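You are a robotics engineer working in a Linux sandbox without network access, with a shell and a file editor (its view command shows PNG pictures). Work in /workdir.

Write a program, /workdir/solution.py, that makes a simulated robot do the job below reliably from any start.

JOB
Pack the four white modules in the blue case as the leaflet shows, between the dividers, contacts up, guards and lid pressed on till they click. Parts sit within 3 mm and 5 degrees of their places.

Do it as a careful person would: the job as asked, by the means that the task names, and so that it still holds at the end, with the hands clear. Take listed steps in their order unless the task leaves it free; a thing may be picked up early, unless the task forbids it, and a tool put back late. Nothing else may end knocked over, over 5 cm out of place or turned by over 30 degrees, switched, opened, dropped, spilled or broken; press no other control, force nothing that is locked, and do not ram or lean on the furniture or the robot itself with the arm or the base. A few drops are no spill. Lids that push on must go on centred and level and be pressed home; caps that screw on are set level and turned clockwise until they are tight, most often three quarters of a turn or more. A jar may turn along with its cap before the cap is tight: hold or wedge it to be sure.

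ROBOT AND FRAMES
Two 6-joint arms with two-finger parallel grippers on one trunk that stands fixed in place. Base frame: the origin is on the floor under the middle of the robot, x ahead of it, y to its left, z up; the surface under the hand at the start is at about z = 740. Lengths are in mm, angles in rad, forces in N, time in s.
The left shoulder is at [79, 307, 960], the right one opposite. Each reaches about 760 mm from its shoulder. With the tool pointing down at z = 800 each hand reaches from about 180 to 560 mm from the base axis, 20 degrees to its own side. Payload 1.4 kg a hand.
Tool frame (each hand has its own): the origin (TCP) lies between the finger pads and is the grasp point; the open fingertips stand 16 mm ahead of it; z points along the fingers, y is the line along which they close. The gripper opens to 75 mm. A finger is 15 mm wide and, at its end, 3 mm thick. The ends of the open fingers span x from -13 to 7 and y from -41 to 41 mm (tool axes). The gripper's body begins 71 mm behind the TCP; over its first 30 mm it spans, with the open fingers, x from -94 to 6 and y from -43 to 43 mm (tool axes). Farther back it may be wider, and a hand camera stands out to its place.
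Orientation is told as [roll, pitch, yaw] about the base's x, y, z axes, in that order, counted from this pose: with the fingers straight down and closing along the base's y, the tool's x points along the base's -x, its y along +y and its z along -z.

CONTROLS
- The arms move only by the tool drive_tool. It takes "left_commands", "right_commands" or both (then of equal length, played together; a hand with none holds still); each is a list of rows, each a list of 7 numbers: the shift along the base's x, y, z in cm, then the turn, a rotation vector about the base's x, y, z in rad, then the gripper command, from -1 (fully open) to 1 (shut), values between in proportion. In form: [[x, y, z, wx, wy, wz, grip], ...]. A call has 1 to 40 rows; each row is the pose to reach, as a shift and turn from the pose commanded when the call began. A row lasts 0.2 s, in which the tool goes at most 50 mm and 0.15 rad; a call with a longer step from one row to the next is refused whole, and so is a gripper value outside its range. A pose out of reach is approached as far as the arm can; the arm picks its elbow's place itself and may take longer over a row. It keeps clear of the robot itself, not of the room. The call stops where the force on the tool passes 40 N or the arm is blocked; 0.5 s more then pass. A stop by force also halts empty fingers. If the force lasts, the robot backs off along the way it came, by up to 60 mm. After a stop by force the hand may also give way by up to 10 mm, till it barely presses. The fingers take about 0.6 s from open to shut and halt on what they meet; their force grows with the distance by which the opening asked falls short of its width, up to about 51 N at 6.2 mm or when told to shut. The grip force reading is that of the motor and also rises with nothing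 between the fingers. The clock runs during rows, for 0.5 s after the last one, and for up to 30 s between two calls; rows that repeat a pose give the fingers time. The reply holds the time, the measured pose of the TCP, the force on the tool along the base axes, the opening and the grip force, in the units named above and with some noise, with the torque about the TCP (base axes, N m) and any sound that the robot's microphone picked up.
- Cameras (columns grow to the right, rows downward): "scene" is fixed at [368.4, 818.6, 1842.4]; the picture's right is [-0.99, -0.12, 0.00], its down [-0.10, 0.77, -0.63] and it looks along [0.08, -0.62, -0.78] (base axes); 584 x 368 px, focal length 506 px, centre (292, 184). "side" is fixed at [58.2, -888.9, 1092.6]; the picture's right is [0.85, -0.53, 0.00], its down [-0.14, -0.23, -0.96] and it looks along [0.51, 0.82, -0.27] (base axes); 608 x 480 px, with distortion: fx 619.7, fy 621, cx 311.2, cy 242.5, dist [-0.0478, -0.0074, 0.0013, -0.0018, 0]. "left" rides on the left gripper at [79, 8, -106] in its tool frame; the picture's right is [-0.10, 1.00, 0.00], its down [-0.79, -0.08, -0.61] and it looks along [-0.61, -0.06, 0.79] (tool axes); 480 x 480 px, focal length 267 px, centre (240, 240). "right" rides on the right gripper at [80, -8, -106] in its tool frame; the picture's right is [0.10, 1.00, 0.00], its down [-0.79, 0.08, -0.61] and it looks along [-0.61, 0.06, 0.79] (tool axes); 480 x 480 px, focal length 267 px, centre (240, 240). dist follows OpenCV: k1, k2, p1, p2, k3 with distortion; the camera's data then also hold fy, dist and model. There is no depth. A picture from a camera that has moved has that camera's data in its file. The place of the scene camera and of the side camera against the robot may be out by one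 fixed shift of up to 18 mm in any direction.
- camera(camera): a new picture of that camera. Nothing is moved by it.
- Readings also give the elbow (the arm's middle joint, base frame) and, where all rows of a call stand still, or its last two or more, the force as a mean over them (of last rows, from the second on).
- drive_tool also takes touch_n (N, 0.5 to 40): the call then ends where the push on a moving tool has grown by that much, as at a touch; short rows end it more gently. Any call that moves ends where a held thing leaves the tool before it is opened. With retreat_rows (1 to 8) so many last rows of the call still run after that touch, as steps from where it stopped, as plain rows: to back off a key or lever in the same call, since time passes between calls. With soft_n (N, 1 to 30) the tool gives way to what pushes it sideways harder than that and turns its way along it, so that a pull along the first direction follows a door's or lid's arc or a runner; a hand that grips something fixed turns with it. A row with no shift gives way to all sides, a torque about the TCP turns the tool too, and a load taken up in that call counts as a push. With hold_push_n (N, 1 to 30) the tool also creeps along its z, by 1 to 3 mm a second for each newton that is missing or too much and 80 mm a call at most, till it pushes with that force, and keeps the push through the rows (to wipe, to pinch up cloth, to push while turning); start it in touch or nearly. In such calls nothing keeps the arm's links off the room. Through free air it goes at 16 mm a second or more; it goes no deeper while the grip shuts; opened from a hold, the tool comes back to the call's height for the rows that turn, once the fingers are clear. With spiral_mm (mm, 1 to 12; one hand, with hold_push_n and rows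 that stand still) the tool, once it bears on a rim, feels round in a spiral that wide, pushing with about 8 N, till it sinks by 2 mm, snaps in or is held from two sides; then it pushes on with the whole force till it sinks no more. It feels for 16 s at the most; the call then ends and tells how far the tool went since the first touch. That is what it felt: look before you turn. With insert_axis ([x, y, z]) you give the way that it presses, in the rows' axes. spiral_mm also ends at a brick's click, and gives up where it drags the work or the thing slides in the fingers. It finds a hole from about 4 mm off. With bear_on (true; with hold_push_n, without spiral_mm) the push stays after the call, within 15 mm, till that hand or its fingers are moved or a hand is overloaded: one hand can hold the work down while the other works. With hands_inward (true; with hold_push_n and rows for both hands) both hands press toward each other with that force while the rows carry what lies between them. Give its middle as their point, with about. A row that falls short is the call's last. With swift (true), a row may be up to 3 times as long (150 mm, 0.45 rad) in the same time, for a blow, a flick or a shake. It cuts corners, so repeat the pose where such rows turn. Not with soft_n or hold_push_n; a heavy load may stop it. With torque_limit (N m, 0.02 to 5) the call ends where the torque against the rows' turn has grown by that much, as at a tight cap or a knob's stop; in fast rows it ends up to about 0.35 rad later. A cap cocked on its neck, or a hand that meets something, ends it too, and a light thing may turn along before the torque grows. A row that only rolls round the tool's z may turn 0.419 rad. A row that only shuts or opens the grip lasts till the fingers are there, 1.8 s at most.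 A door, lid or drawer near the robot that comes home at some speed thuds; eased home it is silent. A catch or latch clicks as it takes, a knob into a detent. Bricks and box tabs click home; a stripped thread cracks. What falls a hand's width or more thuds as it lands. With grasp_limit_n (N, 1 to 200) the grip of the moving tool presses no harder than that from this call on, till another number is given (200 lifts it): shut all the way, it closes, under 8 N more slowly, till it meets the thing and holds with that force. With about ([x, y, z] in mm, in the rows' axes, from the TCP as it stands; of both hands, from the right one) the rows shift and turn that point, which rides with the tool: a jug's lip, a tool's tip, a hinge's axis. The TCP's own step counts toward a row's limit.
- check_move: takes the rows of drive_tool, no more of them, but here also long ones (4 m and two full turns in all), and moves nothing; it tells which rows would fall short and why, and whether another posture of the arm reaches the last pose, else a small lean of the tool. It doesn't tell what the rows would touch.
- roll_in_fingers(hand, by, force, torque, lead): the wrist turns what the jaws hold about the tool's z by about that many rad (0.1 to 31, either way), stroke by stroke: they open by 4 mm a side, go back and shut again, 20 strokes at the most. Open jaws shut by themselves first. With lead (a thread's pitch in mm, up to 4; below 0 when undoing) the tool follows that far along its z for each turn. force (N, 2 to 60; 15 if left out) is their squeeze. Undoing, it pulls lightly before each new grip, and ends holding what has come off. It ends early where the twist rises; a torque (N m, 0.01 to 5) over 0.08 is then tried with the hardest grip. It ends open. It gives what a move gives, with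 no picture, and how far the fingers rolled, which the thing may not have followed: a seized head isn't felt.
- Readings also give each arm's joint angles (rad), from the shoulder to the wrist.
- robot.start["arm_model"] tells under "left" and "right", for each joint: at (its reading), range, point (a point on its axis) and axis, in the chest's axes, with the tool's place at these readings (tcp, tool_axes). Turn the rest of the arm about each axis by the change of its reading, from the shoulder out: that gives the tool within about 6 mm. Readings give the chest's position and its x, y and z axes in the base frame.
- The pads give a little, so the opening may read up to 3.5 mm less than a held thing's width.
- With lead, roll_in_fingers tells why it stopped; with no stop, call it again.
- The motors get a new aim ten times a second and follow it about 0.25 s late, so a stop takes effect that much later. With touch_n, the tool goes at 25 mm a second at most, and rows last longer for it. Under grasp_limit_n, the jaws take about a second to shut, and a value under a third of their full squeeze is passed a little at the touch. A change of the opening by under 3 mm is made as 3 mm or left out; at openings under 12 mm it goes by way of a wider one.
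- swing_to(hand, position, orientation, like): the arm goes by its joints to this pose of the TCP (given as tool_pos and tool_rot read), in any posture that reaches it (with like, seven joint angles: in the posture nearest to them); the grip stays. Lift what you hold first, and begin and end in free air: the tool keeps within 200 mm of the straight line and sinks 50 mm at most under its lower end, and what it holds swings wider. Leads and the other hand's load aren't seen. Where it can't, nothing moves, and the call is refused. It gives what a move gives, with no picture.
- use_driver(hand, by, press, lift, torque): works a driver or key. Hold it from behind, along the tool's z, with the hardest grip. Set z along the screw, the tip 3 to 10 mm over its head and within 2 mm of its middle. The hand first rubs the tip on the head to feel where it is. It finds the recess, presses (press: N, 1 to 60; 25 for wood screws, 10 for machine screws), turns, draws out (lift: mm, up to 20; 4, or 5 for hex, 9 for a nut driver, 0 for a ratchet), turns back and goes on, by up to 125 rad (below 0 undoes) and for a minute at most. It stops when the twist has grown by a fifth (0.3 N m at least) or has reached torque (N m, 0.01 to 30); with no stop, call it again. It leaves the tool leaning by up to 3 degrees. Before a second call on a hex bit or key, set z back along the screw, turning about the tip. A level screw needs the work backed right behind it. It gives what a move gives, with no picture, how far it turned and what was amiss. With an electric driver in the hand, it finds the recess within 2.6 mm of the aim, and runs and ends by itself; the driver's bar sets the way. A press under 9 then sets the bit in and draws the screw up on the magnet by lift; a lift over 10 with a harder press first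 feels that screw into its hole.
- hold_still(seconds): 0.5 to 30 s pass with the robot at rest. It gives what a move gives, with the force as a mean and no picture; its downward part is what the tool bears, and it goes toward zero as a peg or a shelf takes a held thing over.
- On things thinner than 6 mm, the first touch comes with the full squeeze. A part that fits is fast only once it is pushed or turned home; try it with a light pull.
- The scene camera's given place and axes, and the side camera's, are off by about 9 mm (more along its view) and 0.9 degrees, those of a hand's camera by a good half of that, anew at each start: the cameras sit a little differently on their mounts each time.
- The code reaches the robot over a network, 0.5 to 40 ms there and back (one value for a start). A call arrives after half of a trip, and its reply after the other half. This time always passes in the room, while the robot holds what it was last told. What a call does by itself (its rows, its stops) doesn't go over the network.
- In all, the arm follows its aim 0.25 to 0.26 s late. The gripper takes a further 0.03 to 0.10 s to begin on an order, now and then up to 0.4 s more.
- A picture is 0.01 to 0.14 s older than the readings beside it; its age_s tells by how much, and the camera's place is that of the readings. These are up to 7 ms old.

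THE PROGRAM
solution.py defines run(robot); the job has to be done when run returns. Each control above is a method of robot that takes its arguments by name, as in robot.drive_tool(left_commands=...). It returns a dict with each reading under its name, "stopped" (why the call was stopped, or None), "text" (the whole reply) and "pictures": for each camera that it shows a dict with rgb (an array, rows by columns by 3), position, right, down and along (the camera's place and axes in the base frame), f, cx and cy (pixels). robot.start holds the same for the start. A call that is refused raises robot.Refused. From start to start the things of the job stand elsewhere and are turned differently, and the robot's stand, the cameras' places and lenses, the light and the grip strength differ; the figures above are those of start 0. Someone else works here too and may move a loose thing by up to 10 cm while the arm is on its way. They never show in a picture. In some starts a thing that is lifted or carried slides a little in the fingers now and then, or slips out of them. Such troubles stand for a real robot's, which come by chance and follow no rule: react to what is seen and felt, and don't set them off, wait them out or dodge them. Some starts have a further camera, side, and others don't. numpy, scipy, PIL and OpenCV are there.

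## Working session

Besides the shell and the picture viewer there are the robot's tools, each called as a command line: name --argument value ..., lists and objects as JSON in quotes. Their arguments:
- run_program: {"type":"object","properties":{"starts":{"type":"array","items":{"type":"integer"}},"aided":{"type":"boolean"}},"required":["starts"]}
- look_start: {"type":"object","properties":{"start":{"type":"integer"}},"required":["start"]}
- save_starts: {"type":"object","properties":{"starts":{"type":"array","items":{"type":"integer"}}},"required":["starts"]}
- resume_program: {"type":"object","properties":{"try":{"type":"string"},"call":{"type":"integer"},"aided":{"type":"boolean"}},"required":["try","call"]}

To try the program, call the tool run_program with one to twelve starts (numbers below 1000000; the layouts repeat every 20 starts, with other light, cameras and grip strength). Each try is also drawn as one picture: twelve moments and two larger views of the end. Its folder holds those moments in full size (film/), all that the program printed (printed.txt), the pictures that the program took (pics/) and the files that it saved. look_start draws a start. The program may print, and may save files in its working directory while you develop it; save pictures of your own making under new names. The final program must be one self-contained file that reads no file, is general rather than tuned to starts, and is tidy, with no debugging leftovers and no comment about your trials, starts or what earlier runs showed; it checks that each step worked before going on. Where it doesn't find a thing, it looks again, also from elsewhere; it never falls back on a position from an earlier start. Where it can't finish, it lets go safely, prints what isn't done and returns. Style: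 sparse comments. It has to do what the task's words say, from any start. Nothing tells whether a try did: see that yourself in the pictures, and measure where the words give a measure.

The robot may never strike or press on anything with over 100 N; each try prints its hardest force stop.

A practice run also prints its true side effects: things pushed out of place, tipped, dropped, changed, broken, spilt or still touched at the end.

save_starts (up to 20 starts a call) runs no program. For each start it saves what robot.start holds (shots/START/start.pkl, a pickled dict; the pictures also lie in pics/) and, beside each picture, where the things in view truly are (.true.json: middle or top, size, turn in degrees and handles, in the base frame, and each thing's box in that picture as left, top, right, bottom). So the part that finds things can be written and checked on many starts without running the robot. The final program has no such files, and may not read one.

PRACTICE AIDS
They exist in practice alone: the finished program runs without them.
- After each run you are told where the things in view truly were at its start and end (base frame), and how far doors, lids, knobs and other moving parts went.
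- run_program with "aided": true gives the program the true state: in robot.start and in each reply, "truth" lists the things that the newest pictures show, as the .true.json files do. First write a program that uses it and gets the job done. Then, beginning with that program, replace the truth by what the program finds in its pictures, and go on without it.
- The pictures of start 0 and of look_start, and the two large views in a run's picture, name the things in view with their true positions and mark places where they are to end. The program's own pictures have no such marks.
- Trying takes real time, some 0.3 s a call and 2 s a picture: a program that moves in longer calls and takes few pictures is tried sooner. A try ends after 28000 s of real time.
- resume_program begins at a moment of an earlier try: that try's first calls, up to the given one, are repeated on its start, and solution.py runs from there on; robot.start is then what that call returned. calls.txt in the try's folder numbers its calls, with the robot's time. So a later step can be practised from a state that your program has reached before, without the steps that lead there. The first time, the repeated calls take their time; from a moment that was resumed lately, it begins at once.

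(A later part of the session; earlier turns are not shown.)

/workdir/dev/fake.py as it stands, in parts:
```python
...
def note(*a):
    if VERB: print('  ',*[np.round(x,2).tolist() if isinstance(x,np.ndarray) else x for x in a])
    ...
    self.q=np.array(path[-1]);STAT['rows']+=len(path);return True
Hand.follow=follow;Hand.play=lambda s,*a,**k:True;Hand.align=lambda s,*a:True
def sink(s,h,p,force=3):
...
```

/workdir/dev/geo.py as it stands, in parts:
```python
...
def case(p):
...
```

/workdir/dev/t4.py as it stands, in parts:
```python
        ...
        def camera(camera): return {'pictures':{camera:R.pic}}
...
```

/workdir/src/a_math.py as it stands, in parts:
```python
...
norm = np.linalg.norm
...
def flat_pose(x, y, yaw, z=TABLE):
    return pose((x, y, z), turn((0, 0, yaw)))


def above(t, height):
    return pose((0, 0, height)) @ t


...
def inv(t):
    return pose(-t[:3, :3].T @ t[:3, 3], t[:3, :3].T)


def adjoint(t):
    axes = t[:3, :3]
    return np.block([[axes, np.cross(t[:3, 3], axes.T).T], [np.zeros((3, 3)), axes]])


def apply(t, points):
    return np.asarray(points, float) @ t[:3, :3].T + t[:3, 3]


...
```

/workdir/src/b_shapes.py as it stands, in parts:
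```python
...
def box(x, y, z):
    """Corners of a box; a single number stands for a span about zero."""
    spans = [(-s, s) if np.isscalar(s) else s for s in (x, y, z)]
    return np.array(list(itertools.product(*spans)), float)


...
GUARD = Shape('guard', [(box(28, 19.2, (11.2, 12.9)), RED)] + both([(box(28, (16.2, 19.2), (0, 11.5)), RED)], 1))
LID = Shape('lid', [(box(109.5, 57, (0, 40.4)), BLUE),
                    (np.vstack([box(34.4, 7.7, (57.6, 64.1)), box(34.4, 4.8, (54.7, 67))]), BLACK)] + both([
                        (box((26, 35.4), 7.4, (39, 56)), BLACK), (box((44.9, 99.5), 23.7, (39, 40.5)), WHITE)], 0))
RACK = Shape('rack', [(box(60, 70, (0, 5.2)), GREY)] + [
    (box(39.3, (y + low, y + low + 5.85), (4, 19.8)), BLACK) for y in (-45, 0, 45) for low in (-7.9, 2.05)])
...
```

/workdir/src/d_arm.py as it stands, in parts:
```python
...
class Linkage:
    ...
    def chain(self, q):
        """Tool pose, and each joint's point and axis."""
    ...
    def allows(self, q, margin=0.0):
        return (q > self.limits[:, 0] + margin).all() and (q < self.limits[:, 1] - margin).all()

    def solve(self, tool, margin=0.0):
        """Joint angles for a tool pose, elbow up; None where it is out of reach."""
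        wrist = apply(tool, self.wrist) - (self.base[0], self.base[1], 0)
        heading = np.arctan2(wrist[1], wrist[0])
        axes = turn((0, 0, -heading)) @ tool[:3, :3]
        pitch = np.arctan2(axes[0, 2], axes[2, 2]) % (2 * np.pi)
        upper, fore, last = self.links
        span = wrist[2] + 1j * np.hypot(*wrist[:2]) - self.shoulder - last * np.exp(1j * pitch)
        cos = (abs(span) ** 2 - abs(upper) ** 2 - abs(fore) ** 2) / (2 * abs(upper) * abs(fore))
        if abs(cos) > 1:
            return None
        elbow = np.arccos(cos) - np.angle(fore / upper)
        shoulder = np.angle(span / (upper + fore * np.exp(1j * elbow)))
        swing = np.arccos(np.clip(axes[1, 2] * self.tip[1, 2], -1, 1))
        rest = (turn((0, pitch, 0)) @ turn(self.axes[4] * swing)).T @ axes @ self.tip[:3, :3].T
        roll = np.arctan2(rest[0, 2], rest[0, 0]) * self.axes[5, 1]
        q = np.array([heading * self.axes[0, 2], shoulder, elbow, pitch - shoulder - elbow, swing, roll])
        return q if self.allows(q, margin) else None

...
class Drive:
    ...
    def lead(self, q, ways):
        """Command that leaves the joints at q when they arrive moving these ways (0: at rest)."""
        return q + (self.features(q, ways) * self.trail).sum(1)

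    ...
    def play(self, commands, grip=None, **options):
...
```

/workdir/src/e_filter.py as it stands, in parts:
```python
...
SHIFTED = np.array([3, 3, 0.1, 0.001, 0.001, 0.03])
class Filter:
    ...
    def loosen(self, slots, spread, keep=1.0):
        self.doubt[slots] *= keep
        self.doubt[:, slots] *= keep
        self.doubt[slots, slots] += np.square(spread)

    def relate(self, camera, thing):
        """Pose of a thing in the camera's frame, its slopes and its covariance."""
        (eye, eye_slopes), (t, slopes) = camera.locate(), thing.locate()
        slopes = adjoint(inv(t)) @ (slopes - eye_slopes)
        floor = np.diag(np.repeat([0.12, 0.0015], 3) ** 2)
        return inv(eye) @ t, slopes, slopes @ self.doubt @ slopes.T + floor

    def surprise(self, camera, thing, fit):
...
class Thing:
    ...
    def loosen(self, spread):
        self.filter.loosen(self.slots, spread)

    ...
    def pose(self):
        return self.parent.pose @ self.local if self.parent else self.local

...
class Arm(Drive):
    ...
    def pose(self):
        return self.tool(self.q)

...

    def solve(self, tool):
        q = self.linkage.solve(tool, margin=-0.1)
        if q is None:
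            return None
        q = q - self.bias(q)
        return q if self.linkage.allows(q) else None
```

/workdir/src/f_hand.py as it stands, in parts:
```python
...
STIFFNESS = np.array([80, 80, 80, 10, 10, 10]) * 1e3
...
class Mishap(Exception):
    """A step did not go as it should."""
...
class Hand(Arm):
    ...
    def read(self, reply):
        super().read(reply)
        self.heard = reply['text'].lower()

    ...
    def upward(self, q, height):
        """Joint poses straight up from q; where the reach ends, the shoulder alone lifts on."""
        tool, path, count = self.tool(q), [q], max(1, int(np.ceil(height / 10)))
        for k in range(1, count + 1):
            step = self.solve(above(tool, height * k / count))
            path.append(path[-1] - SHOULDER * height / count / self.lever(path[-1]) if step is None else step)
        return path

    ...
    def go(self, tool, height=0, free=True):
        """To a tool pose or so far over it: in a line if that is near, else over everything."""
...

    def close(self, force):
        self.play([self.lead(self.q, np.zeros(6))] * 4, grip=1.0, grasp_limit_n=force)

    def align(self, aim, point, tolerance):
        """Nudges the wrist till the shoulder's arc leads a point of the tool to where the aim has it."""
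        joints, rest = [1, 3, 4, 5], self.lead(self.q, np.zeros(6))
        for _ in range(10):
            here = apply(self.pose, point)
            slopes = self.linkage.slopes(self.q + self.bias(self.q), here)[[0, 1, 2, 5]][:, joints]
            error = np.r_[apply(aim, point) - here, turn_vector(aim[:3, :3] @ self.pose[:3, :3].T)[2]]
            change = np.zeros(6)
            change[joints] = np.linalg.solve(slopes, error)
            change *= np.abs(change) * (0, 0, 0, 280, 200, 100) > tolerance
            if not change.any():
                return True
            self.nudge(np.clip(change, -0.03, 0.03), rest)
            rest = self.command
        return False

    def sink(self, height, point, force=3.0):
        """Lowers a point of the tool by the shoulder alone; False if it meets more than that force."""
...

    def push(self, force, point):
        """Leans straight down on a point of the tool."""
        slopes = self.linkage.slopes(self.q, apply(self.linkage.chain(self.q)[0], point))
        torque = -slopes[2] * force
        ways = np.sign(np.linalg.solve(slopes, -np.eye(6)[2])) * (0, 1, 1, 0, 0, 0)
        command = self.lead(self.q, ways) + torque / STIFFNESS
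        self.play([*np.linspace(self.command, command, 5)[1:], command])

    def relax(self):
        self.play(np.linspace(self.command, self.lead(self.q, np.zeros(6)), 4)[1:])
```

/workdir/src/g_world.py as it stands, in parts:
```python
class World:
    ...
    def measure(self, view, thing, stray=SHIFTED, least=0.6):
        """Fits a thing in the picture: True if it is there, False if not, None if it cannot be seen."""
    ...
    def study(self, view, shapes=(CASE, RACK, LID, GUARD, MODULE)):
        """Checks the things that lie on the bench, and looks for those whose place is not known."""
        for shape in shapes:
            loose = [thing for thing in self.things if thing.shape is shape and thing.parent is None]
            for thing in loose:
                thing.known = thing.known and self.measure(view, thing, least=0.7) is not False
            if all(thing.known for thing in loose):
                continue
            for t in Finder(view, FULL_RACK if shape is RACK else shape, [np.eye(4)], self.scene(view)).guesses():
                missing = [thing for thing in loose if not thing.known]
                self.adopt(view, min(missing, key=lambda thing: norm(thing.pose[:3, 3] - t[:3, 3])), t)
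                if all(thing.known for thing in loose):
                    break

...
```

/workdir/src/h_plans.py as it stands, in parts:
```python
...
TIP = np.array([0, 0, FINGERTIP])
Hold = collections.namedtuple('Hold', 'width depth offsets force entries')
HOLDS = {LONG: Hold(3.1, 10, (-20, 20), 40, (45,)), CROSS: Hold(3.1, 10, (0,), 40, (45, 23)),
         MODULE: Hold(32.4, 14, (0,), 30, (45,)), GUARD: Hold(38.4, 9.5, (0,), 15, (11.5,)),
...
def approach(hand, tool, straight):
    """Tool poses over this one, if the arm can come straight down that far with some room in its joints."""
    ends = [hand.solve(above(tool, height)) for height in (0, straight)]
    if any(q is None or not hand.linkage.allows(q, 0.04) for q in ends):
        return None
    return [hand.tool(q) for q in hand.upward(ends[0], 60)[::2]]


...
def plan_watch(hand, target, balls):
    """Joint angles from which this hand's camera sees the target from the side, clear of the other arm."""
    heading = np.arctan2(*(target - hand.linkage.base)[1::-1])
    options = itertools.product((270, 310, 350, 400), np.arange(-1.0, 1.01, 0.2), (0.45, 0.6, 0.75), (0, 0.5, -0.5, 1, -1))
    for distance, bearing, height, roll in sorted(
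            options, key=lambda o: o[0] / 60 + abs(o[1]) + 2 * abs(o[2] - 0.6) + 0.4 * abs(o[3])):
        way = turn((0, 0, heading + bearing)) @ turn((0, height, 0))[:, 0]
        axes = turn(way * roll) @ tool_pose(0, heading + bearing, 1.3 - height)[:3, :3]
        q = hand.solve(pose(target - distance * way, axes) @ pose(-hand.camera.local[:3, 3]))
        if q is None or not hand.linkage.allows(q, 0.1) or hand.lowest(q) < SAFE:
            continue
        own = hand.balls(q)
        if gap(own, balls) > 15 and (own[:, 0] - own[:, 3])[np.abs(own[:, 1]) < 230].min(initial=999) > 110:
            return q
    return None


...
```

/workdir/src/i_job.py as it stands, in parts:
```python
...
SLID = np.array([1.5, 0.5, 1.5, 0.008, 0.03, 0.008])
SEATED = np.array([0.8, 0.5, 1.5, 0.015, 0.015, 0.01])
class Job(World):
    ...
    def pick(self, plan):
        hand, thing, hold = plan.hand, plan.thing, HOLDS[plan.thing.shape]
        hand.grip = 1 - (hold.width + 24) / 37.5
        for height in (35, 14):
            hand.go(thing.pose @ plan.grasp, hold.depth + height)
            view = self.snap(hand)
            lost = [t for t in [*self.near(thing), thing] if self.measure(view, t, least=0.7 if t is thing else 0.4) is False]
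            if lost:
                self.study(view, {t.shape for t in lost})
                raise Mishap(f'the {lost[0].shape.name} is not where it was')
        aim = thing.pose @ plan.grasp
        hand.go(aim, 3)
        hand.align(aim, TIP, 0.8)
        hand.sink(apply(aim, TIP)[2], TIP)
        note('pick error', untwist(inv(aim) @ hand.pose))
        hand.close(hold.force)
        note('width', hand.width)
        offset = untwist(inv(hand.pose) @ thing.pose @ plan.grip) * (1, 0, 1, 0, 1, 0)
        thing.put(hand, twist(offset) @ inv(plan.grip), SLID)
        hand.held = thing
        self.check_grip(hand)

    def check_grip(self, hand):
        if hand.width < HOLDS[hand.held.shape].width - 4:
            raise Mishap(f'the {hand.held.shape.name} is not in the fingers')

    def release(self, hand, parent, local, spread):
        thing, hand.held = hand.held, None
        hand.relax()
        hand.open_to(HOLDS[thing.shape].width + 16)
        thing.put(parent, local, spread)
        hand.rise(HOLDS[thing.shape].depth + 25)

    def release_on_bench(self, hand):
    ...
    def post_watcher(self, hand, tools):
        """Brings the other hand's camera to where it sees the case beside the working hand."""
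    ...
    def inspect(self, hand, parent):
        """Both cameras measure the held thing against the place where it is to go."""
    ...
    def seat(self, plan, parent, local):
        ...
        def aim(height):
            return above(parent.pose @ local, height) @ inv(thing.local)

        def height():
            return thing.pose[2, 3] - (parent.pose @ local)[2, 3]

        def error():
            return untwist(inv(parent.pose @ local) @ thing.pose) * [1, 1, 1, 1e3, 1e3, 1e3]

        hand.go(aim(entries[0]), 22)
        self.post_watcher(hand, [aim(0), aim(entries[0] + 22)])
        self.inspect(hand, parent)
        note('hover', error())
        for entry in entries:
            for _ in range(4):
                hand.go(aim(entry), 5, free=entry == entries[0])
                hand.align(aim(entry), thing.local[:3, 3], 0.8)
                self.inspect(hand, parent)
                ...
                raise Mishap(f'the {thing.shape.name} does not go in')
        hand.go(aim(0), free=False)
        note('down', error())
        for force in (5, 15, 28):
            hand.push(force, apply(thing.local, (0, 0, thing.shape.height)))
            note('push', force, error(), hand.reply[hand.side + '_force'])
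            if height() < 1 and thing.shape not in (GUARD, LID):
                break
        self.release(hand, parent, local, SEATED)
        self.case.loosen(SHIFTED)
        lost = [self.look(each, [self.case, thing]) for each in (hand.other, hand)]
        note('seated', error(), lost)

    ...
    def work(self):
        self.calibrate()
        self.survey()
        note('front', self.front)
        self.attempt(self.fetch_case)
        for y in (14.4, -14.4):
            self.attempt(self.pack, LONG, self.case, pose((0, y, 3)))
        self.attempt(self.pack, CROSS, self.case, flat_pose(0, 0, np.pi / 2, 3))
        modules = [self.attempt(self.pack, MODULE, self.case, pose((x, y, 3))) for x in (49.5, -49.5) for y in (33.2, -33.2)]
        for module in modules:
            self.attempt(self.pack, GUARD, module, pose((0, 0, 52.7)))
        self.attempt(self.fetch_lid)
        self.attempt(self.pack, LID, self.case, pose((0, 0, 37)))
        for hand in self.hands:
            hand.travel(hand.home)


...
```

View /workdir/view/a.png

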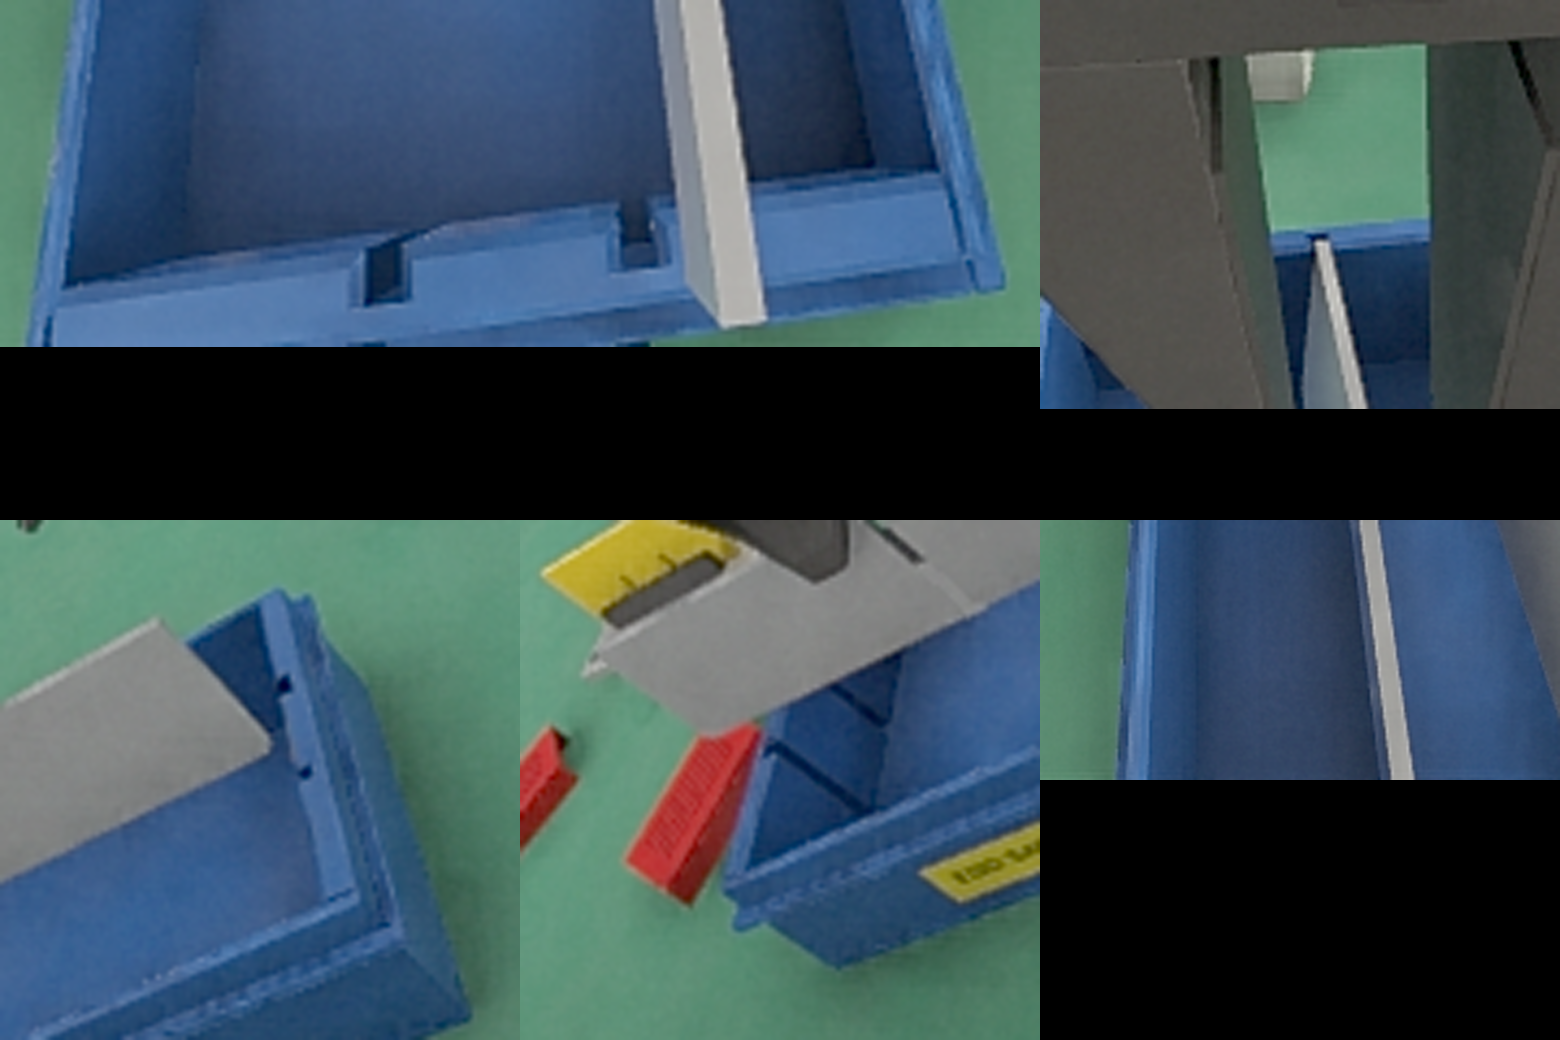

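```bash
cd /workdir && python3 - <<'E'
p='src/e_filter.py';s=open(p).read()
s=s.replace("""        slopes = adjoint(inv(t)) @ (slopes - eye_slopes)
        floor = np.diag(np.repeat([0.12, 0.0015], 3) ** 2)
        return inv(eye) @ t, slopes, slopes @ self.doubt @ slopes.T + floor
""","""        slopes, seen = adjoint(inv(t)) @ (slopes - eye_slopes), inv(eye) @ t
        return seen, slopes, slopes @ self.doubt @ slopes.T + self.floor(seen, thing)

    @staticmethod
    def floor(seen, thing):
        \"\"\"What a fit gets wrong however many edges it has: mostly its depth and its tilt against the line of sight.\"\"\"
        if not isinstance(thing, Thing):
            return np.zeros((6, 6))
        sight = inv(seen)[:3, 3] - thing.shape.centre
        distance, size = norm(sight), thing.shape.radius
        along = np.outer(sight, sight) / distance ** 2
        blur = 0.1 + distance / 1500
        floor = np.zeros((6, 6))
        floor[:3, :3] = blur ** 2 * (np.eye(3) + (2 * distance / size) ** 2 * along)
        floor[3:, 3:] = (blur / size) ** 2 * (np.eye(3) + 8 * (np.eye(3) - along))
        shift = adjoint(pose(thing.shape.centre))
        return shift @ floor @ shift.T
""")
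open(p,'w').write(s)
p='src/f_hand.py';s=open(p).read()
a=s.index('    def close(');b=s.index('    def align(')
s=s[:a]+'''    def close(self, force):
        for _ in range(4):
            before = self.width
            self.play([self.command] * 2, grip=1.0, grasp_limit_n=force)
            if abs(self.width - before) < 1:
                return

'''+s[b:]
a=s.index('    def push(');b=s.index('    def relax(')
s=s[:a]+'''    def bear(self, q, ways, force, point):
        """Goes to q, with what more it takes for a point of the tool to exert this force."""
        slopes = self.linkage.slopes(q, apply(self.linkage.chain(q)[0], point))
        command = self.lead(q, ways) + force @ slopes[:3] / STIFFNESS
        self.play([*np.linspace(self.command, command, 4)[1:], command])

    def push(self, force, point):
        self.bear(self.q, np.array([0, 1, 1, 0, 0, 0]), np.array([0, 0, -force]), point)

    def feed(self, tool, height, point, most, aside=(0, 0)):
        """Moves straight up or down to that height over a tool pose, leaning harder where it sticks."""
        base, level, force = self.solve(tool, -0.06), apply(tool, point)[2], 0
        way = np.sign(level + height - apply(self.pose, point)[2])
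        while base is not None and force <= most:
            now = apply(self.pose, point)[2] - level
            step = min(way * (height - now), 14)
            if step < 0.8:
                return True
            here, there = (self.upward(base, now + way * part)[-1] for part in (0, step))
            ways = np.sign(there - here) * (np.abs(there - here) > 2e-4 * step)
            self.bear(there, ways, force * np.r_[aside, way], point)
            if way * (apply(self.pose, point)[2] - level - now) < 0.5 * step:
                force += 3 + force // 4
        return False

'''+s[b:]
s=s.replace("step = self.solve(above(tool, height * k / count))","step = self.solve(above(tool, height * k / count), -0.03)")
open(p,'w').write(s)
p='src/e_filter.py';s=open(p).read()
s=s.replace("""    def solve(self, tool):
        q = self.linkage.solve(tool, margin=-0.1)""","""    def solve(self, tool, margin=0.0):
        q = self.linkage.solve(tool, margin=-0.2)""").replace("return q if self.linkage.allows(q) else None","return q if self.linkage.allows(q, margin) else None")
open(p,'w').write(s)
p='src/h_plans.py';s=open(p).read()
s=s.replace("LONG: Hold(3.1, 10, (-20, 20), 40, (45,))","LONG: Hold(3.1, 11, (0,), 60, (43,))").replace("CROSS: Hold(3.1, 10, (0,), 40, (45, 23))","CROSS: Hold(3.1, 11, (0,), 60, (44, 23))")
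s=s.replace("""    ends = [hand.solve(above(tool, height)) for height in (0, straight)]
    if any(q is None or not hand.linkage.allows(q, 0.04) for q in ends):""","""    ends = [hand.solve(above(tool, height), 0.04) for height in (0, straight)]
    if any(q is None for q in ends):""")
s=s.replace("q = hand.solve(pose(target - distance * way, axes) @ pose(-hand.camera.local[:3, 3]))","q = hand.solve(pose(target - distance * way, axes) @ pose(-hand.camera.local[:3, 3]), 0.1)").replace("if q is None or not hand.linkage.allows(q, 0.1) or hand.lowest","if q is None or hand.lowest")
open(p,'w').write(s)
p='src/g_world.py';s=open(p).read()
s=s.replace("self.measure(view, thing, least=0.7) is not False","self.measure(view, thing, least=0.5 if shape is RACK else 0.7) is not False")
open(p,'w').write(s)
p='src/i_job.py';s=open(p).read()
s=s.replace("""        hand.close(hold.force)
        note('width', hand.width)
""","""        hand.relax()
        racked = thing.parent is self.rack
        hand.close(10 if racked else hold.force)
        note('width', hand.width)
""")
s=s.replace("""        hand.held = thing
        self.check_grip(hand)
""","""        hand.held = thing
        self.check_grip(hand)
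        if racked:
            ok = hand.feed(hand.pose, 16, TIP, 18, aside=hand.pose[:2, 2])
            note('drawn', ok, hand.width)
            if not ok:
                raise Mishap(f'the {thing.shape.name} sticks in the rack')
            hand.relax()
            hand.close(hold.force)
""")
a=s.index("        hand.go(aim(entries[0]), 22)");b=s.index("        self.release(hand, parent, local, SEATED)")
s=s[:a]+'''        origin = lambda: thing.local[:3, 3]
        hand.go(aim(entries[0]), 22)
        self.post_watcher(hand, [aim(0), aim(entries[0] + 22)])
        self.inspect(hand, parent)
        note('hover', error())
        for entry in entries:
            for _ in range(4):
                hand.go(aim(entry), 5, free=entry == entries[0])
                hand.align(aim(entry), origin(), 1.0)
                for _ in range(3):
                    self.inspect(hand, parent)
                    before = thing.pose
                    note('near', error())
                    ok = hand.align(aim(entry), origin(), 0.5)
                    if norm(thing.pose[:2, 3] - before[:2, 3]) < 1.5:
                        break
                note('aligned', ok, error())
                ok = hand.sink((parent.pose @ local)[2, 3] + entry - 6, origin())
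                note('sunk', ok, error())
                self.case.loosen(0.5 * SHIFTED)
                thing.loosen(SLID)
                self.inspect(hand, parent)
                corners = apply(inv(parent.pose @ local) @ thing.pose, thing.shape.box[::2])[:, 2]
                note('in', error(), corners)
                if corners.max() < entry - 2:
                    break
            else:
                raise Mishap(f'the {thing.shape.name} does not go in')
        ok = hand.feed(aim(0), 0, origin(), 12)
        note('down', ok, error())
        for force in (5, 15, 28):
            hand.push(force, apply(thing.local, (0, 0, thing.shape.height)))
            note('push', force, error(), hand.reply[hand.side + '_force'])
            if height() < 1 and thing.shape not in (GUARD, LID):
                break
'''+s[b:]
s=s.replace("pose((0, y, 3)))","pose((0, y, 4.5)))").replace("flat_pose(0, 0, np.pi / 2, 3)","flat_pose(0, 0, np.pi / 2, 4.5)")
open(p,'w').write(s)
E
sed -i 's/Hand.align=lambda s,\*a:True/Hand.align=lambda s,*a:True;Hand.feed=lambda s,t,h,*a,**k:(setattr(s,"q",s.upward(s.solve(t,-.06),h)[-1]),True)[1]/' dev/fake.py;  python3 dev/fake.py 0 10 && python3 dev/build.py rec.py
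```

```text
0 ok gap 17 rows 1387 aside 1 drag 2 4s gL lL0/8 lL8/14 cL mR mR mR8/0 mR gL8/0 gL gL gL8/4 lR lR
10 ok gap 14 rows 1327 aside 2 drag 1 4s gL gL lL lL0/4 cL mR mR mR mR gL8/0 gL gL gL8/0 lR lR
```

run_program --starts '[0,10]' --aided true

```text
start 0: the program ran to its end; ended at 1064 s after 698 calls; force stops 0; side effects: none; picture: runs/017_start0/film.png
truly, at the start (base frame, mm): transit case middle [572.0, -127.0, 764.0], turned -23.0 degrees; long divider middle [595.0, 180.0, 771.0], turned -90.0 degrees; long divider middle [640.0, 180.0, 771.0], turned -90.0 degrees; cross divider middle [550.0, 180.0, 771.0], turned -90.0 degrees; white module middle [418.0, -283.0, 772.0], turned 10.0 degrees; white module middle [461.0, -351.0, 772.0], turned -2.0 degrees; white module middle [453.0, -411.0, 772.0], turned -12.0 degrees; white module middle [453.0, -525.0, 772.0], turned 14.0 degrees; contact guard middle [510.0, 27.0, 746.0], turned 35.0 degrees; contact guard middle [407.0, 44.0, 746.0], turned 127.0 degrees; contact guard middle [370.0, 199.0, 746.0], turned -29.0 degrees; contact guard middle [401.0, 320.0, 746.0], turned 12.0 degrees; case lid middle [612.0, -422.0, 773.0], turned -97.0 degrees
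truly, at the end (base frame, mm): transit case middle [381.0, -3.0, 764.0], turned -89.0 degrees; long divider middle [395.0, -3.0, 767.0], turned 91.0 degrees; long divider middle [366.0, -4.0, 767.0], turned 91.0 degrees; cross divider middle [380.0, -4.0, 767.0], turned 2.0 degrees; white module middle [347.0, -53.0, 776.0], turned 90.0 degrees; white module middle [411.0, 48.0, 776.0], turned 91.0 degrees; white module middle [413.0, -51.0, 776.0], turned 91.0 degrees; white module middle [345.0, 44.0, 776.0], turned 91.0 degrees; contact guard middle [345.0, 44.0, 805.0], turned 91.0 degrees; contact guard middle [413.0, -51.0, 805.0], turned 90.0 degrees; contact guard middle [347.0, -53.0, 805.0], turned -90.0 degrees; contact guard middle [411.0, 48.0, 805.0], turned -89.0 degrees; case lid middle [521.0, -407.0, 773.0], turned -97.0 degrees
tion.py", line 1374, in attempt
    self.survey()
    ~~~~~~~~~~~^^
  File "solution.py", line 1151, in survey
    raise Mishap('not everything was found')
<run_path>.Mishap: not everything was found

start 10: the program ran to its end; ended at 439 s after 307 calls; force stops 1, the hardest at 40 N; side effects: none; picture: runs/017_start10/film.png
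truly, at the start (base frame, mm): transit case middle [536.0, -47.0, 764.0], turned -90.0 degrees; long divider middle [545.0, 230.0, 771.0], turned -90.0 degrees; long divider middle [590.0, 230.0, 771.0], turned -90.0 degrees; cross divider middle [500.0, 230.0, 771.0], turned -90.0 degrees; white module middle [370.0, -209.0, 772.0], turned 18.0 degrees; white module middle [398.0, -298.0, 772.0], turned -8.0 degrees; white module middle [406.0, -369.0, 772.0], turned 9.0 degrees; white module middle [462.0, -471.0, 772.0], turned 13.0 degrees; contact guard middle [330.0, 61.0, 746.0], turned -3.0 degrees; contact guard middle [376.0, 148.0, 746.0], turned -28.0 degrees; contact guard middle [462.0, 130.0, 746.0], turned -22.0 degrees; contact guard middle [415.0, 294.0, 746.0], turned -46.0 degrees; case lid middle [560.0, -296.0, 773.0], turned -85.0 degrees
truly, at the end (base frame, mm): transit case middle [367.0, -45.0, 764.0], turned -80.0 degrees; long divider middle [353.0, -48.0, 767.0], turned -80.0 degrees; long divider middle [381.0, -43.0, 767.0], turned -80.0 degrees; cross divider middle [368.0, -46.0, 767.0], turned 10.0 degrees; white module middle [323.0, -438.0, 772.0], turned -31.0 degrees; white module middle [398.0, -298.0, 772.0], turned -8.0 degrees; white module middle [406.0, -369.0, 772.0], turned 9.0 degrees; white module middle [457.0, -473.0, 772.0], turned 14.0 degrees; contact guard middle [307.0, 376.0, 746.0], turned 19.0 degrees; contact guard middle [376.0, 148.0, 746.0], turned -28.0 degrees; contact guard middle [462.0, 130.0, 746.0], turned -22.0 degrees; contact guard middle [415.0, 294.0, 746.0], turned -46.0 degrees; case lid middle [560.0, -296.0, 773.0], turned -85.0 degrees; leaflet middle [809.0, 59.0, 873.0], turned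 -100.0 degrees
ath>.Mishap: the left arm was stopped: stopped in row 2 (right hand): the force on the tool passed its limit at 40 N (the readings are from after the stop); the commanded pose is now the measured one
```

```bash
cd /workdir; cat > dev/n.sh <<'E'
# n.sh RUN from to : notes
awk -v a=${2:-0} -v b=${3:-99999} '$1+0>=a && $1+0<=b && $1+0>0' /workdir/runs/$1/notes.txt | grep -v '~~' | sed 's/  */ /g;s/\[ /[/g;s/\(\.[0-9]\)[0-9]/\1/g' | cut -c1-130
E
sh dev/n.sh 017_start0 60; sh dev/n.sh 017_start10 70
```

```text
67 pick error [-0.2 -0.9 1.0 -0. 0. -0. ]
70 width 11.6
76 PACK long divider left [595.3 169.2 748.6] [-0.2 -0.1 3.1]
91 pick error [-0.2 -0.0 2.0 -0.0 0. -0. ]
94 width 2.8
96 drawn True 2.8
101 watch [0.5 -0.6 2.6 0.3 1.2 -0.3] [256.6 -142.7 941.0]
104 hover [0.9 1.3 60.0 15. 0.1 -5.5 ]
107 near [-0.3 0.4 46.8 1.9 0.6 2.3]
108 aligned True [-1.3 -0.4 45.5 -1.3 4.4 2.3]
110 sunk True [1.2 1.1 35.5 9.3 -11.6 2.1 ]
112 in [-0.0 0.7 36.7 10.1 -11.4 -1.8 ] [35.5 35.5 37.8 37.8]
115 down True [-0.5 -0.2 0.5 -1.1 -1.1 -2.0]
116 push 5 [-0.7 -0.5 -0.3 -2.0 -0.0 -2.0] [1.3 -2.2 9.5]
121 seated [-0.4 0.9 2.1 31.5 -1.5 2.3 ] [[] []]
121 PACK long divider left [638.6 167.5 748.6] [-0.2 -0.3 3.0]
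133 pick error [0.5 0.7 -0.4 -0. -0. 0. ]
136 width 4.3
139 drawn True 2.8
144 watch [0.4 -0.6 2.3 0.7 1.2 0.2 ] [236.1 -154.4 993.0]
147 hover [-1.0 1.1 65.0 6.2 2.3 1.8]
151 fit left case True 0.6 223 284
151 near [-1.3 -0.9 48. -0.7 5.2 -0.8]
151 aligned True [-1.3 -0.9 48. -0.7 5.2 -0.8]
155 sunk True [1.5 1.1 35.4 13.7 -13.7 -0.7]
157 fit left case True 0.6 209 348
157 in [0.6 0.1 36.3 15.4 -10.5 -2.0] [35.2 35.2 37.3 37.4]
162 down True [-0.9 -0.8 0.5 -0.5 5.4 -4.3]
163 push 5 [-0.7 -0.7 0.3 -0.1 4.9 -4.3] [2.0 -1.5 8.7]
168 seated [0.6 1.1 1.6 20.8 4.4 2.4] [[] []]
168 PACK cross divider left [548.5 169.6 748.8] [0. 0. 0.]
177 pick error [-0.3 -2.0 2.8 0.0 0. -0. ]
180 width 2.7
182 drawn True 2.7
188 fit left long divider False 0.5 162 242
188 hover [0.6 0.2 69.4 -3.2 -11.3 5.4]
192 fit left long divider False 0.5 164 243
192 near [1.8 -0.9 50.1 -2.4 -8.2 -0.3]
195 aligned True [1.8 -1.5 50.1 -4.9 -8.0 -0.5]
199 sunk False [-0.9 0.7 41.2 9.3 8.0 -0.7]
201 fit left long divider False 0.5 152 230
201 fit left long divider False 0.5 160 235
201 in [-1.2 1.3 41.2 10.9 8.1 -2.4] [41.6 41.6 40.8 40.8]
214 fit left long divider False 0.5 147 225
214 fit left long divider False 0.5 156 240
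214 near [0.6 -0.9 27.9 1.5 -3.9 -2.7 ]
219 aligned True [1.1 -1.3 28.4 -0.1 -5.9 -2.7 ]
223 sunk True [-2.3 2.4 14.5 21.4 14.1 -3.0]
225 fit left long divider False 0.5 169 247
225 in [-0.7 1.5 14.0 21.3 13.5 -5.1] [14.7 14.7 13.3 13.4]
230 down False [1.1 0.8 2.9 7.5 -6.7 -5.1]
231 push 5 [1.3 0.6 3.5 6.5 -7.8 -5.1] [0.3 0.7 8.9]
232 push 15 [1.2 1.3 2.2 9.6 -7.3 -5.1] [0.3 -1.8 18.0]
233 push 28 [-0.9 4.8 -3.7 26.5 -1.7 -7.1 ] [-3.2 1.6 29.4]
238 seated [0.3 0.8 1.3 -0.4 -2.4 -9.5] [[] []]
238 PACK module right [434.9 -420.5 740.0] [0. 0. 0.]
246 pick error [0.5 -0.3 -0.4 0. -0. 0. ]
249 width 31.6
251 watch [0.3 -0.0 2.4 0.0 1.0 0.7] [315.1 90.9 908.2]
254 hover [-4.5 -3.7 63.0 4.1 4.2 -0.2]
258 near [-0.5 -0.7 46.9 -2.2 -0.7 -3.8]
266 aligned True [0.2 0.4 46.3 2.6 -4.4 -3.8]
269 sunk True [-1.3 2.3 37.7 15.5 6.3 -3.9]
271 fit right case True 0.6 249 327
271 in [-2.0 1.3 39.0 17.8 7.6 -3.1] [39.1 39.7 38.4 38.9]
276 down True [-1.1 0.9 0.3 8.2 -0.3 -1.8]
277 push 5 [-1.3 1.5 -0.0 9.8 0.1 -1.7] [-0.3 0.3 9.0]
282 fit right module True 0.6 49 68
282 seated [-1.3 0.1 0.4 -8.6 -8.0 2.6] [[] []]
282 PACK module right [402.6 -291.7 739.9] [0. 0. 0.]
290 pick error [0.7 0.6 1.6 -0. 0.0 0. ]
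293 width 31.8
295 watch [0.2 -0.2 2.5 0.2 1. 0.6] [289.8 114.5 931.2]
298 hover [0.3 0.3 64.2 12.0 -2.5 -5.3]
302 near [0.6 -0.1 46.6 4.7 -5.2 -0.9]
302 aligned True [0.6 -0.1 46.6 4.7 -5.2 -0.9]
304 sunk True [-1.9 2.1 37.3 20.0 11.0 -0.9]
306 in [-1.5 1.8 36.5 18.8 17.3 5.3] [37.1 37.7 35.4 36.0]
309 down True [0.0 -0.0 0.0 -0.7 -1.9 5.4]
310 push 5 [-0.2 0.1 -0.9 0.1 -0.9 5.4] [-0.5 -1.1 5.6]
315 seated [-1.1 0.1 -0.4 -8.7 -3.5 0.7] [[] []]
315 PACK module right [443.7 -362.0 739.9] [0. -0.1 0. ]
323 pick error [-0.2 0.5 0.7 0. 0.0 -0. ]
326 width 31.6
328 watch [0.5 -0.4 2.6 0.1 1.2 -0.2] [273.6 113.1 920.6]
331 hover [-3.4 0.3 58.8 16.5 9.0 -6.6 ]
344 fit right case True 0.6 133 181
344 near [-1.8 0.2 45.7 4.6 6.1 -1.8]
353 fit right case True 0.6 135 191
353 near [1.0 0.4 45.7 5.5 -4.8 -1.9 ]
354 aligned True [0.2 -0.4 45.8 1.8 -1.3 -2.4]
355 sunk True [-2.7 2.4 37.7 13.6 11.0 -2.4]
357 in [-2.8 1.6 38.6 13.2 7.8 -0.1] [38.8 39.2 38.1 38.5]
362 down True [-1.6 0.2 -0.6 6.9 1.5 -0.1]
363 push 5 [-1.6 0.3 -0.6 7.1 1.6 -0.1] [1.4 1.7 9.2]
368 fit right case True 0.6 147 224
368 seated [-0.8 -0.0 0.5 2.2 -9.1 -4.9] [[] []]
368 PACK module right [430.7 -536.8 740.0] [0. 0. 0.]
372 fit right lid True 0.6 220 294
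382 pick error [-0.6 -0.3 0.3 0. -0. -0. ]
385 width 31.6
388 watch [0.2 -0.8 2.5 0.6 1.0 -0.4] [230.5 180.0 959.7]
391 fit right case False 0.5 38 64
391 hover [0.0 0.8 61.8 9.3 2.2 -10.6]
397 near [0.3 -1.0 44.2 4.5 -9.8 -4.0]
400 aligned True [-0.1 0.1 44.3 9.7 -9.3 -4.4]
402 sunk True [-2.2 1.6 34.9 18.6 3.0 -4.6 ]
403 fit left module False 0.4 19 42
404 fit right case False 0.4 25 57
404 in [-1.3 3.5 34.6 18.7 4.7 -7.3] [34.5 35.1 34.1 34.7]
408 down True [-1.0 1.9 0.7 8.7 2.6 -6.1]
409 push 5 [-1.1 1.9 0.3 8.7 2.5 -6.1] [1.7 3.1 10.1]
414 seated [-1.5 0.1 0.6 -10.0 2.8 2.2] [[] []]
414 PACK guard left [352.6 421.2 740. ] [0. -0.1 0. ]
426 pick error [0.4 0.3 0.0 0. 0. 0. ]
429 width 38.1
432 watch [0.6 -0.4 2.3 0.5 1.3 -0.2] [273.8 -128.4 967.4]
435 fit left module False 0.4 31 68
435 hover [0.7 7.9 31.6 0.6 19.4 5.7]
439 near [1.6 0.7 14.4 -9.0 -0.6 -2.8]
442 aligned True [0.6 1.0 15. -7.1 4.3 -2.3]
444 sunk True [-1.7 -1.2 5.0 -21.2 19.9 -2.4]
446 in [-2.5 -0.5 5.3 -24.8 21.3 -0.5 ] [6.4 5.5 5.2 4.3]
450 down True [-1.7 0.1 0.7 -6.8 2.3 -0.3]
451 push 5 [-1.8 0.0 0.9 -6.3 1.9 -0.3] [-3.4 1.8 8.2]
452 push 15 [-2.4 -0.5 -0.3 -8.6 4.3 -0.3] [-0.1 -0.2 17.5]
453 TEXT heard: snap
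453 push 28 [-4.4 -2.4 -17.4 -21.8 18.4 -2.3] [-0.1 -1.9 27.1]
458 seated [-0.9 -0.0 1.5 -4.0 1.6 -0.5] [[] []]
458 PACK guard left [366.2 191.6 740.0] [0. 0. 0.]
465 pick error [-0.3 0.8 0.7 0. 0. 0. ]
468 width 38.1
470 watch [0.2 -0.8 2.6 0.5 1.0 0.1] [219.5 -174.3 962.4]
473 fit left case True 0.6 30 76
473 hover [-1.1 1.7 28.5 -8.7 14.5 -5.1]
476 fit right guard False 0.3 16 59
477 fit left module False 0.3 11 52
477 near [-7.1 9.8 13.3 0.4 -2.1 -2.0]
488 fit right module True 0.6 21 32
489 fit left guard False 0.4 22 52
489 fit left module False 0.2 6 45
489 near [0.7 0.5 10.7 -41.1 -39.2 0.4]
491 aligned True [-0.3 -0.2 10.9 -44. -35.1 0.5]
494 sunk False [-0.6 -0.4 9.6 -45.0 -33.6 0.6]
496 fit left guard False 0.4 23 53
496 fit left module False 0.1 4 48
496 in [0.0 -1.8 10.1 -45.4 -34.5 2.8] [10.0 8.2 11.9 10.2 ]
499 fit right module False 0.3 18 36
500 fit left case False 0.0 0 51
500 fit left guard False 0.3 16 52
500 fit left module False 0.6 12 37
500 near [1.4 0.9 15.3 -0.5 -5.6 0.7]
500 aligned True [1.4 0.9 15.3 -0.5 -5.6 0.7]
503 sunk False [-0.2 -0.1 8.7 -8.2 5.7 0.7]
504 fit right module False 0.5 17 32
505 fit left case False 0.0 0 43
505 fit left guard False 0.4 20 51
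505 fit left module False 0.4 13 43
505 in [0.1 -0.7 9.6 -9.4 0.1 -0.4] [9.8 9.4 9.8 9.4]
507 fit right module True 0.6 28 40
508 fit left case False 0.0 0 47
508 fit left guard True 0.6 33 54
508 near [3.3 0.0 21.2 13.6 -13.9 1.0]
509 aligned True [2.5 1.1 21.2 19.4 -9.6 1.0]
516 sunk True [-0.9 0.2 6.6 6.9 18.0 1.5 ]
517 fit right guard False 0.7 13 42
517 fit right module True 0.6 23 31
518 in [0.6 0.2 8.6 11.2 6.5 8.9] [8.6 9.0 8.2 8.6]
524 down False [-1.4 1.1 0.8 12.3 11.7 6.5]
525 push 5 [-1.2 1.2 1.4 13.1 10.5 6.5] [1.5 -1.4 11.9]
526 TEXT heard: snap
526 push 15 [-1.4 1.1 -3.9 14.1 9.1 6.5] [2.3 -2.8 17.3]
527 push 28 [-2.8 0.1 -14.0 10.6 14.2 6.5 ] [-1.8 1.3 27.1]
532 seated [-1.3 0.2 1.5 0.7 1.7 -4.3] [[] []]
532 PACK guard left [400.8 312.2 739.6] [0. 0. 0.]
541 pick error [-0.8 -0.7 -0.3 0.0 -0. 0. ]
544 width 38.1
545 watch [0.6 -0.2 2.5 -0.0 1.3 -0.2] [301.9 -92.0 907.2]
548 fit left module False 0.4 26 44
548 hover [4.3 1.4 34.6 5.3 11.0 -4.5]
554 near [3.5 1. 16.4 18.4 17.0 -5.1]
559 near [1.8 1.5 16.7 23.7 33.5 -3.0]
559 aligned True [1.8 1.5 16.7 23.7 33.5 -3.0]
564 sunk True [-1.4 -1.9 3.3 0.0 54.9 -3.4]
566 fit left case True 0.6 142 221
566 fit left module False 0.4 32 59
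566 in [-1.6 -2.3 5.2 -0.1 56.9 -0.1] [6.8 6.8 3.6 3.6]
570 down False [-0.4 -1.6 2.5 7.4 20.5 3.6]
571 push 5 [-0.3 -1.5 2.7 7.8 20.1 3.6] [-0.1 -0.1 9.2]
572 push 15 [-0.7 -1.9 1.7 5.8 21.8 3.6] [1.1 0.2 17.2]
573 TEXT heard: snap
573 push 28 [-0.2 -2.8 -13.6 -0.8 19.9 3.3] [-2.4 0.8 26.0]
578 seated [-1.2 -0.5 3.0 4.6 3.7 0.2] [[] []]
578 PACK guard left [502.5 16.0 739.7] [0.2 -0. 3.1]
582 fit left case True 0.6 165 301
585 pick error [-0.8 -1.3 1.8 0.0 0. 0. ]
588 width 38.1
591 fit right case False 0.5 149 544
591 fit right guard True 0.6 28 63
591 fit right module False 0.5 25 56
592 fit left guard True 0.6 26 41
592 hover [0.9 -2.0 38.6 -4.8 14.6 7.3]
595 fit right case False 0.5 155 551
595 fit right guard False 0.3 11 41
595 fit right module False 0.5 15 38
596 near [-1.4 -1.8 16.7 -12.7 -27.5 -3.7]
597 aligned True [-1.8 -1.4 16.6 -10.2 -25.4 -4.0]
600 sunk False [0.2 0.1 10.5 1.1 -37.5 -3.4]
601 fit right case True 0.6 109 542
601 fit right module False 0.4 7 29
602 fit left case True 0.6 146 231
602 fit left guard True 0.6 34 50
602 in [0.7 -0.1 13.2 -2.9 -49.6 0.7] [11.9 11.7 14.6 14.5]
605 fit right module False 0.5 13 34
606 fit left guard True 0.6 36 54
606 near [-4.1 0.3 14.7 -8.2 3.1 -6.1]
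610 fit right guard True 0.6 28 47
611 near [-2.0 -1.5 14.2 -17.4 -7.3 -6.1]
612 aligned True [-1.5 -0.9 14.2 -15.1 -9.5 -3.4]
615 sunk True [1.0 0.8 5.3 -1.4 -26.4 -3.0]
617 fit left case True 0.6 150 209
617 in [1.1 0.5 5.7 -2.0 -24.0 -2.9] [5.0 5.0 6.4 6.3]
621 down False [0.3 -0.0 2.2 -8.9 -14.0 -2.6]
622 push 5 [0.3 -0.0 2.4 -9.2 -13.7 -2.6] [-0.8 -0.4 11.2]
623 TEXT heard: snap
623 push 15 [1.0 0.5 0.8 -7.4 -15.6 -2.6] [0.5 -0.7 17.0]
624 push 28 [3.1 2.4 -10.3 -1.6 -21.5 -2.6] [-0.2 0.4 24.4]
629 seated [-0.2 0.4 2.7 2.4 -18.8 -2.3 ] [[] []]
629 rake [[593.6 -436.2 -1.7] [549.1 -429.5 -1.7] [504.6 -422.9 -1.7]] [0.3 -0.3 1.5]
631 fit right lid False 0.1 24 150
638 fit right lid False 0.1 22 221
638 rake [[592.5 -435.0 -1.7] [547.9 -428.5 -1.7] [503.4 -422.0 -1.7]] [0.3 -0.3 1.5]
646 PACK lid right [503.6 -418.1 740.0] [0. 0. 0.]
650 fit right lid False 0.5 192 333
650 fit right lid False 0.5 192 333
650 MISHAP the lid is not where it was
652 fit left case False 0.6 141 293
698 tails)
698 real 1305.8 cpu 112.0
70 fit right guard False 0.3 29 65
70 fit right guard False 0.3 28 62
70 MISHAP the guard is not where it was
72 slide right [[520.5 -55.3 1.5] [432.7 -52.6 1.4] [345. -50. 1.4]] []
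76 fit right guard False 0.3 28 59
76 fit right guard False 0.4 29 62
76 MISHAP the guard is not where it was
78 slide right [[520.2 -54.8 1.5] [432.6 -52.4 1.6] [345. -50. 1.7]] []
82 fit right guard True 0.4 32 58
88 pick error [1.0 1.0 1.5 -0. 0. -0. ]
91 width 6.6
97 PACK long divider left [534.7 224.1 748.4 ] [0. 0. 0.]
104 pick error [-0.3 -0.5 0.8 0.0 0. 0. ]
107 width 2.6
109 drawn True 2.6
113 watch [0.2 -0.8 2.7 0.4 1.0 0.1] [229.4 -175.6 933.3]
116 hover [-4.5 -1.4 50.1 -7.4 31.0 7.2]
129 near [-3.4 -1.6 35.5 4.2 47.7 -0.2]
136 aligned True [-3.0 -1.3 35.5 5.0 46.0 0.0]
136 sunk True [-3.0 -1.3 35.5 5.0 46.0 0.0]
138 in [-4.3 -1.0 38.2 5.5 46.6 -0.4] [43.0 43.0 33.5 33.5]
149 near [1.8 -1.0 48.0 -6.3 -13.3 -0.6]
157 near [2.1 1.5 48.1 4.7 -15.3 0.8 ]
158 aligned True [1.8 0.6 48.1 1.0 -14.7 0.8]
161 sunk True [-0.5 -0.9 36.6 -9.9 2.4 0.9]
163 in [-0.4 -0.6 37.1 -7.1 5.1 -2.8] [37.6 37.6 36.6 36.6]
166 down True [-0.4 -0.0 -0.2 -2. -2.6 -2.9]
167 push 5 [-1.0 -0.3 -0.8 -2.8 -0.8 -2.9] [-1.9 1.1 8.4]
172 seated [-0.2 -2.3 1.4 -49.0 3.0 2.9] [[] []]
172 PACK long divider left [577.2 222.7 748.6] [0. 0. 3.1]
177 MISHAP the left arm cannot reach its aim
177 PACK long divider left [579.9 220.6 748.6 ] [0.0 0. 0. ]
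190 pick error [-0.1 2.5 0.3 -0. -0.0 0. ]
193 width 2.6
195 drawn True 2.6
198 watch [0.3 -0.6 2.7 0.1 1.1 0.2] [255.6 -156.8 915.7]
201 hover [3.0 0.1 61.2 -6.0 4.5 3.5]
205 near [2.4 1.0 50.3 6.1 -15.4 5.1]
208 aligned True [3.1 1.5 52.9 7.6 -18.0 2.3]
212 sunk False [1.7 0.8 41.1 -1.8 -1.4 2.5]
214 in [3.2 0.6 43.1 -2.7 -5.0 -0.1] [42.6 42.6 43.6 43.6]
220 near [1.6 0.3 45.2 2.9 -11.3 -0.4 ]
226 aligned True [1.8 0.4 46.8 3.2 -11.8 -0.4]
228 sunk True [-1.4 -1.2 36.7 -7.7 7.3 -0.1]
230 in [-0.0 -0.5 39.8 -8.8 1.6 -0.7] [39.9 39.9 39.6 39.6]
236 down True [1.1 0.7 0.7 -0.7 -3.9 -2.4]
237 push 5 [1.2 0.2 0.6 -0.9 -3.7 -3.5] [-1.8 2.9 8.1]
242 seated [0.1 -1.0 1.5 -40.1 2.2 3.2 ] [[] []]
242 PACK cross divider left [490.7 222.5 748.7] [0. 0. 0.]
251 pick error [-0.5 0.0 0.9 0.0 0.0 0. ]
254 width 2.3
256 drawn True 2.3
262 fit left long divider False 0.5 158 242
262 fit left long divider False 0.5 165 242
262 hover [-2.0 -3.3 60.1 5.2 1.0 0.3]
268 fit left long divider False 0.5 161 242
268 fit left long divider False 0.5 162 243
268 near [-0.0 -3.3 48.9 0.1 -6.4 -5.0]
272 fit left long divider False 0.5 160 240
272 fit left long divider False 0.5 161 244
272 near [0.1 -0.9 49.3 9.9 -7.8 -3.1]
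273 aligned True [0.3 -1.3 49.2 8.8 -8.5 -3.1]
277 sunk True [-2.0 2.7 35.4 30.1 5.2 -3.0]
279 fit left long divider False 0.5 157 234
279 fit left long divider False 0.5 158 232
279 in [-0.8 1.6 35.9 29.1 3.2 -2.2] [36.0 36.1 35.7 35.8]
283 fit left long divider False 0.5 157 238
283 fit left long divider False 0.5 148 223
283 near [-0.0 0.0 25.7 5.3 -9.7 -3.4]
284 aligned True [0.7 -1.1 25.7 1.5 -12.4 -3.4]
288 sunk True [-1.0 1.5 15.7 15.7 -2.2 -3.5 ]
290 fit left long divider False 0.4 150 229
290 in [-0.2 1.5 16.1 15.7 -4.2 -3.2] [15.8 15.9 16.3 16.3]
295 down False [0.2 0.4 1.4 7.9 -7.6 -3.2]
296 push 5 [0.4 0.2 2.2 6.5 -8.5 -3.2] [-0.4 0.4 8.3]
297 push 15 [-0.2 0.7 0.4 9.7 -6.3 -3.8] [0.2 0.0 18.8]
302 seated [0.2 -0.6 0.5 5.4 0.6 -1.2] [[] []]
302 PACK module right [438.8 -480.0 740.0] [0. 0. 0.]
306 fit right module False 0.0 0 86
306 fit right module False 0.0 0 86
306 MISHAP the module is not where it was
307 STOPPED stopped in row 2 (right hand): the force on the tool passed its limit at 40 N (the readings are from after the stop); 
307 , MODULE, self.case, pose((x, y, 3))) for x in (49.5, -49.5) for y in (33.2, -33.2)]
307 real 471.8 cpu 39.1
```

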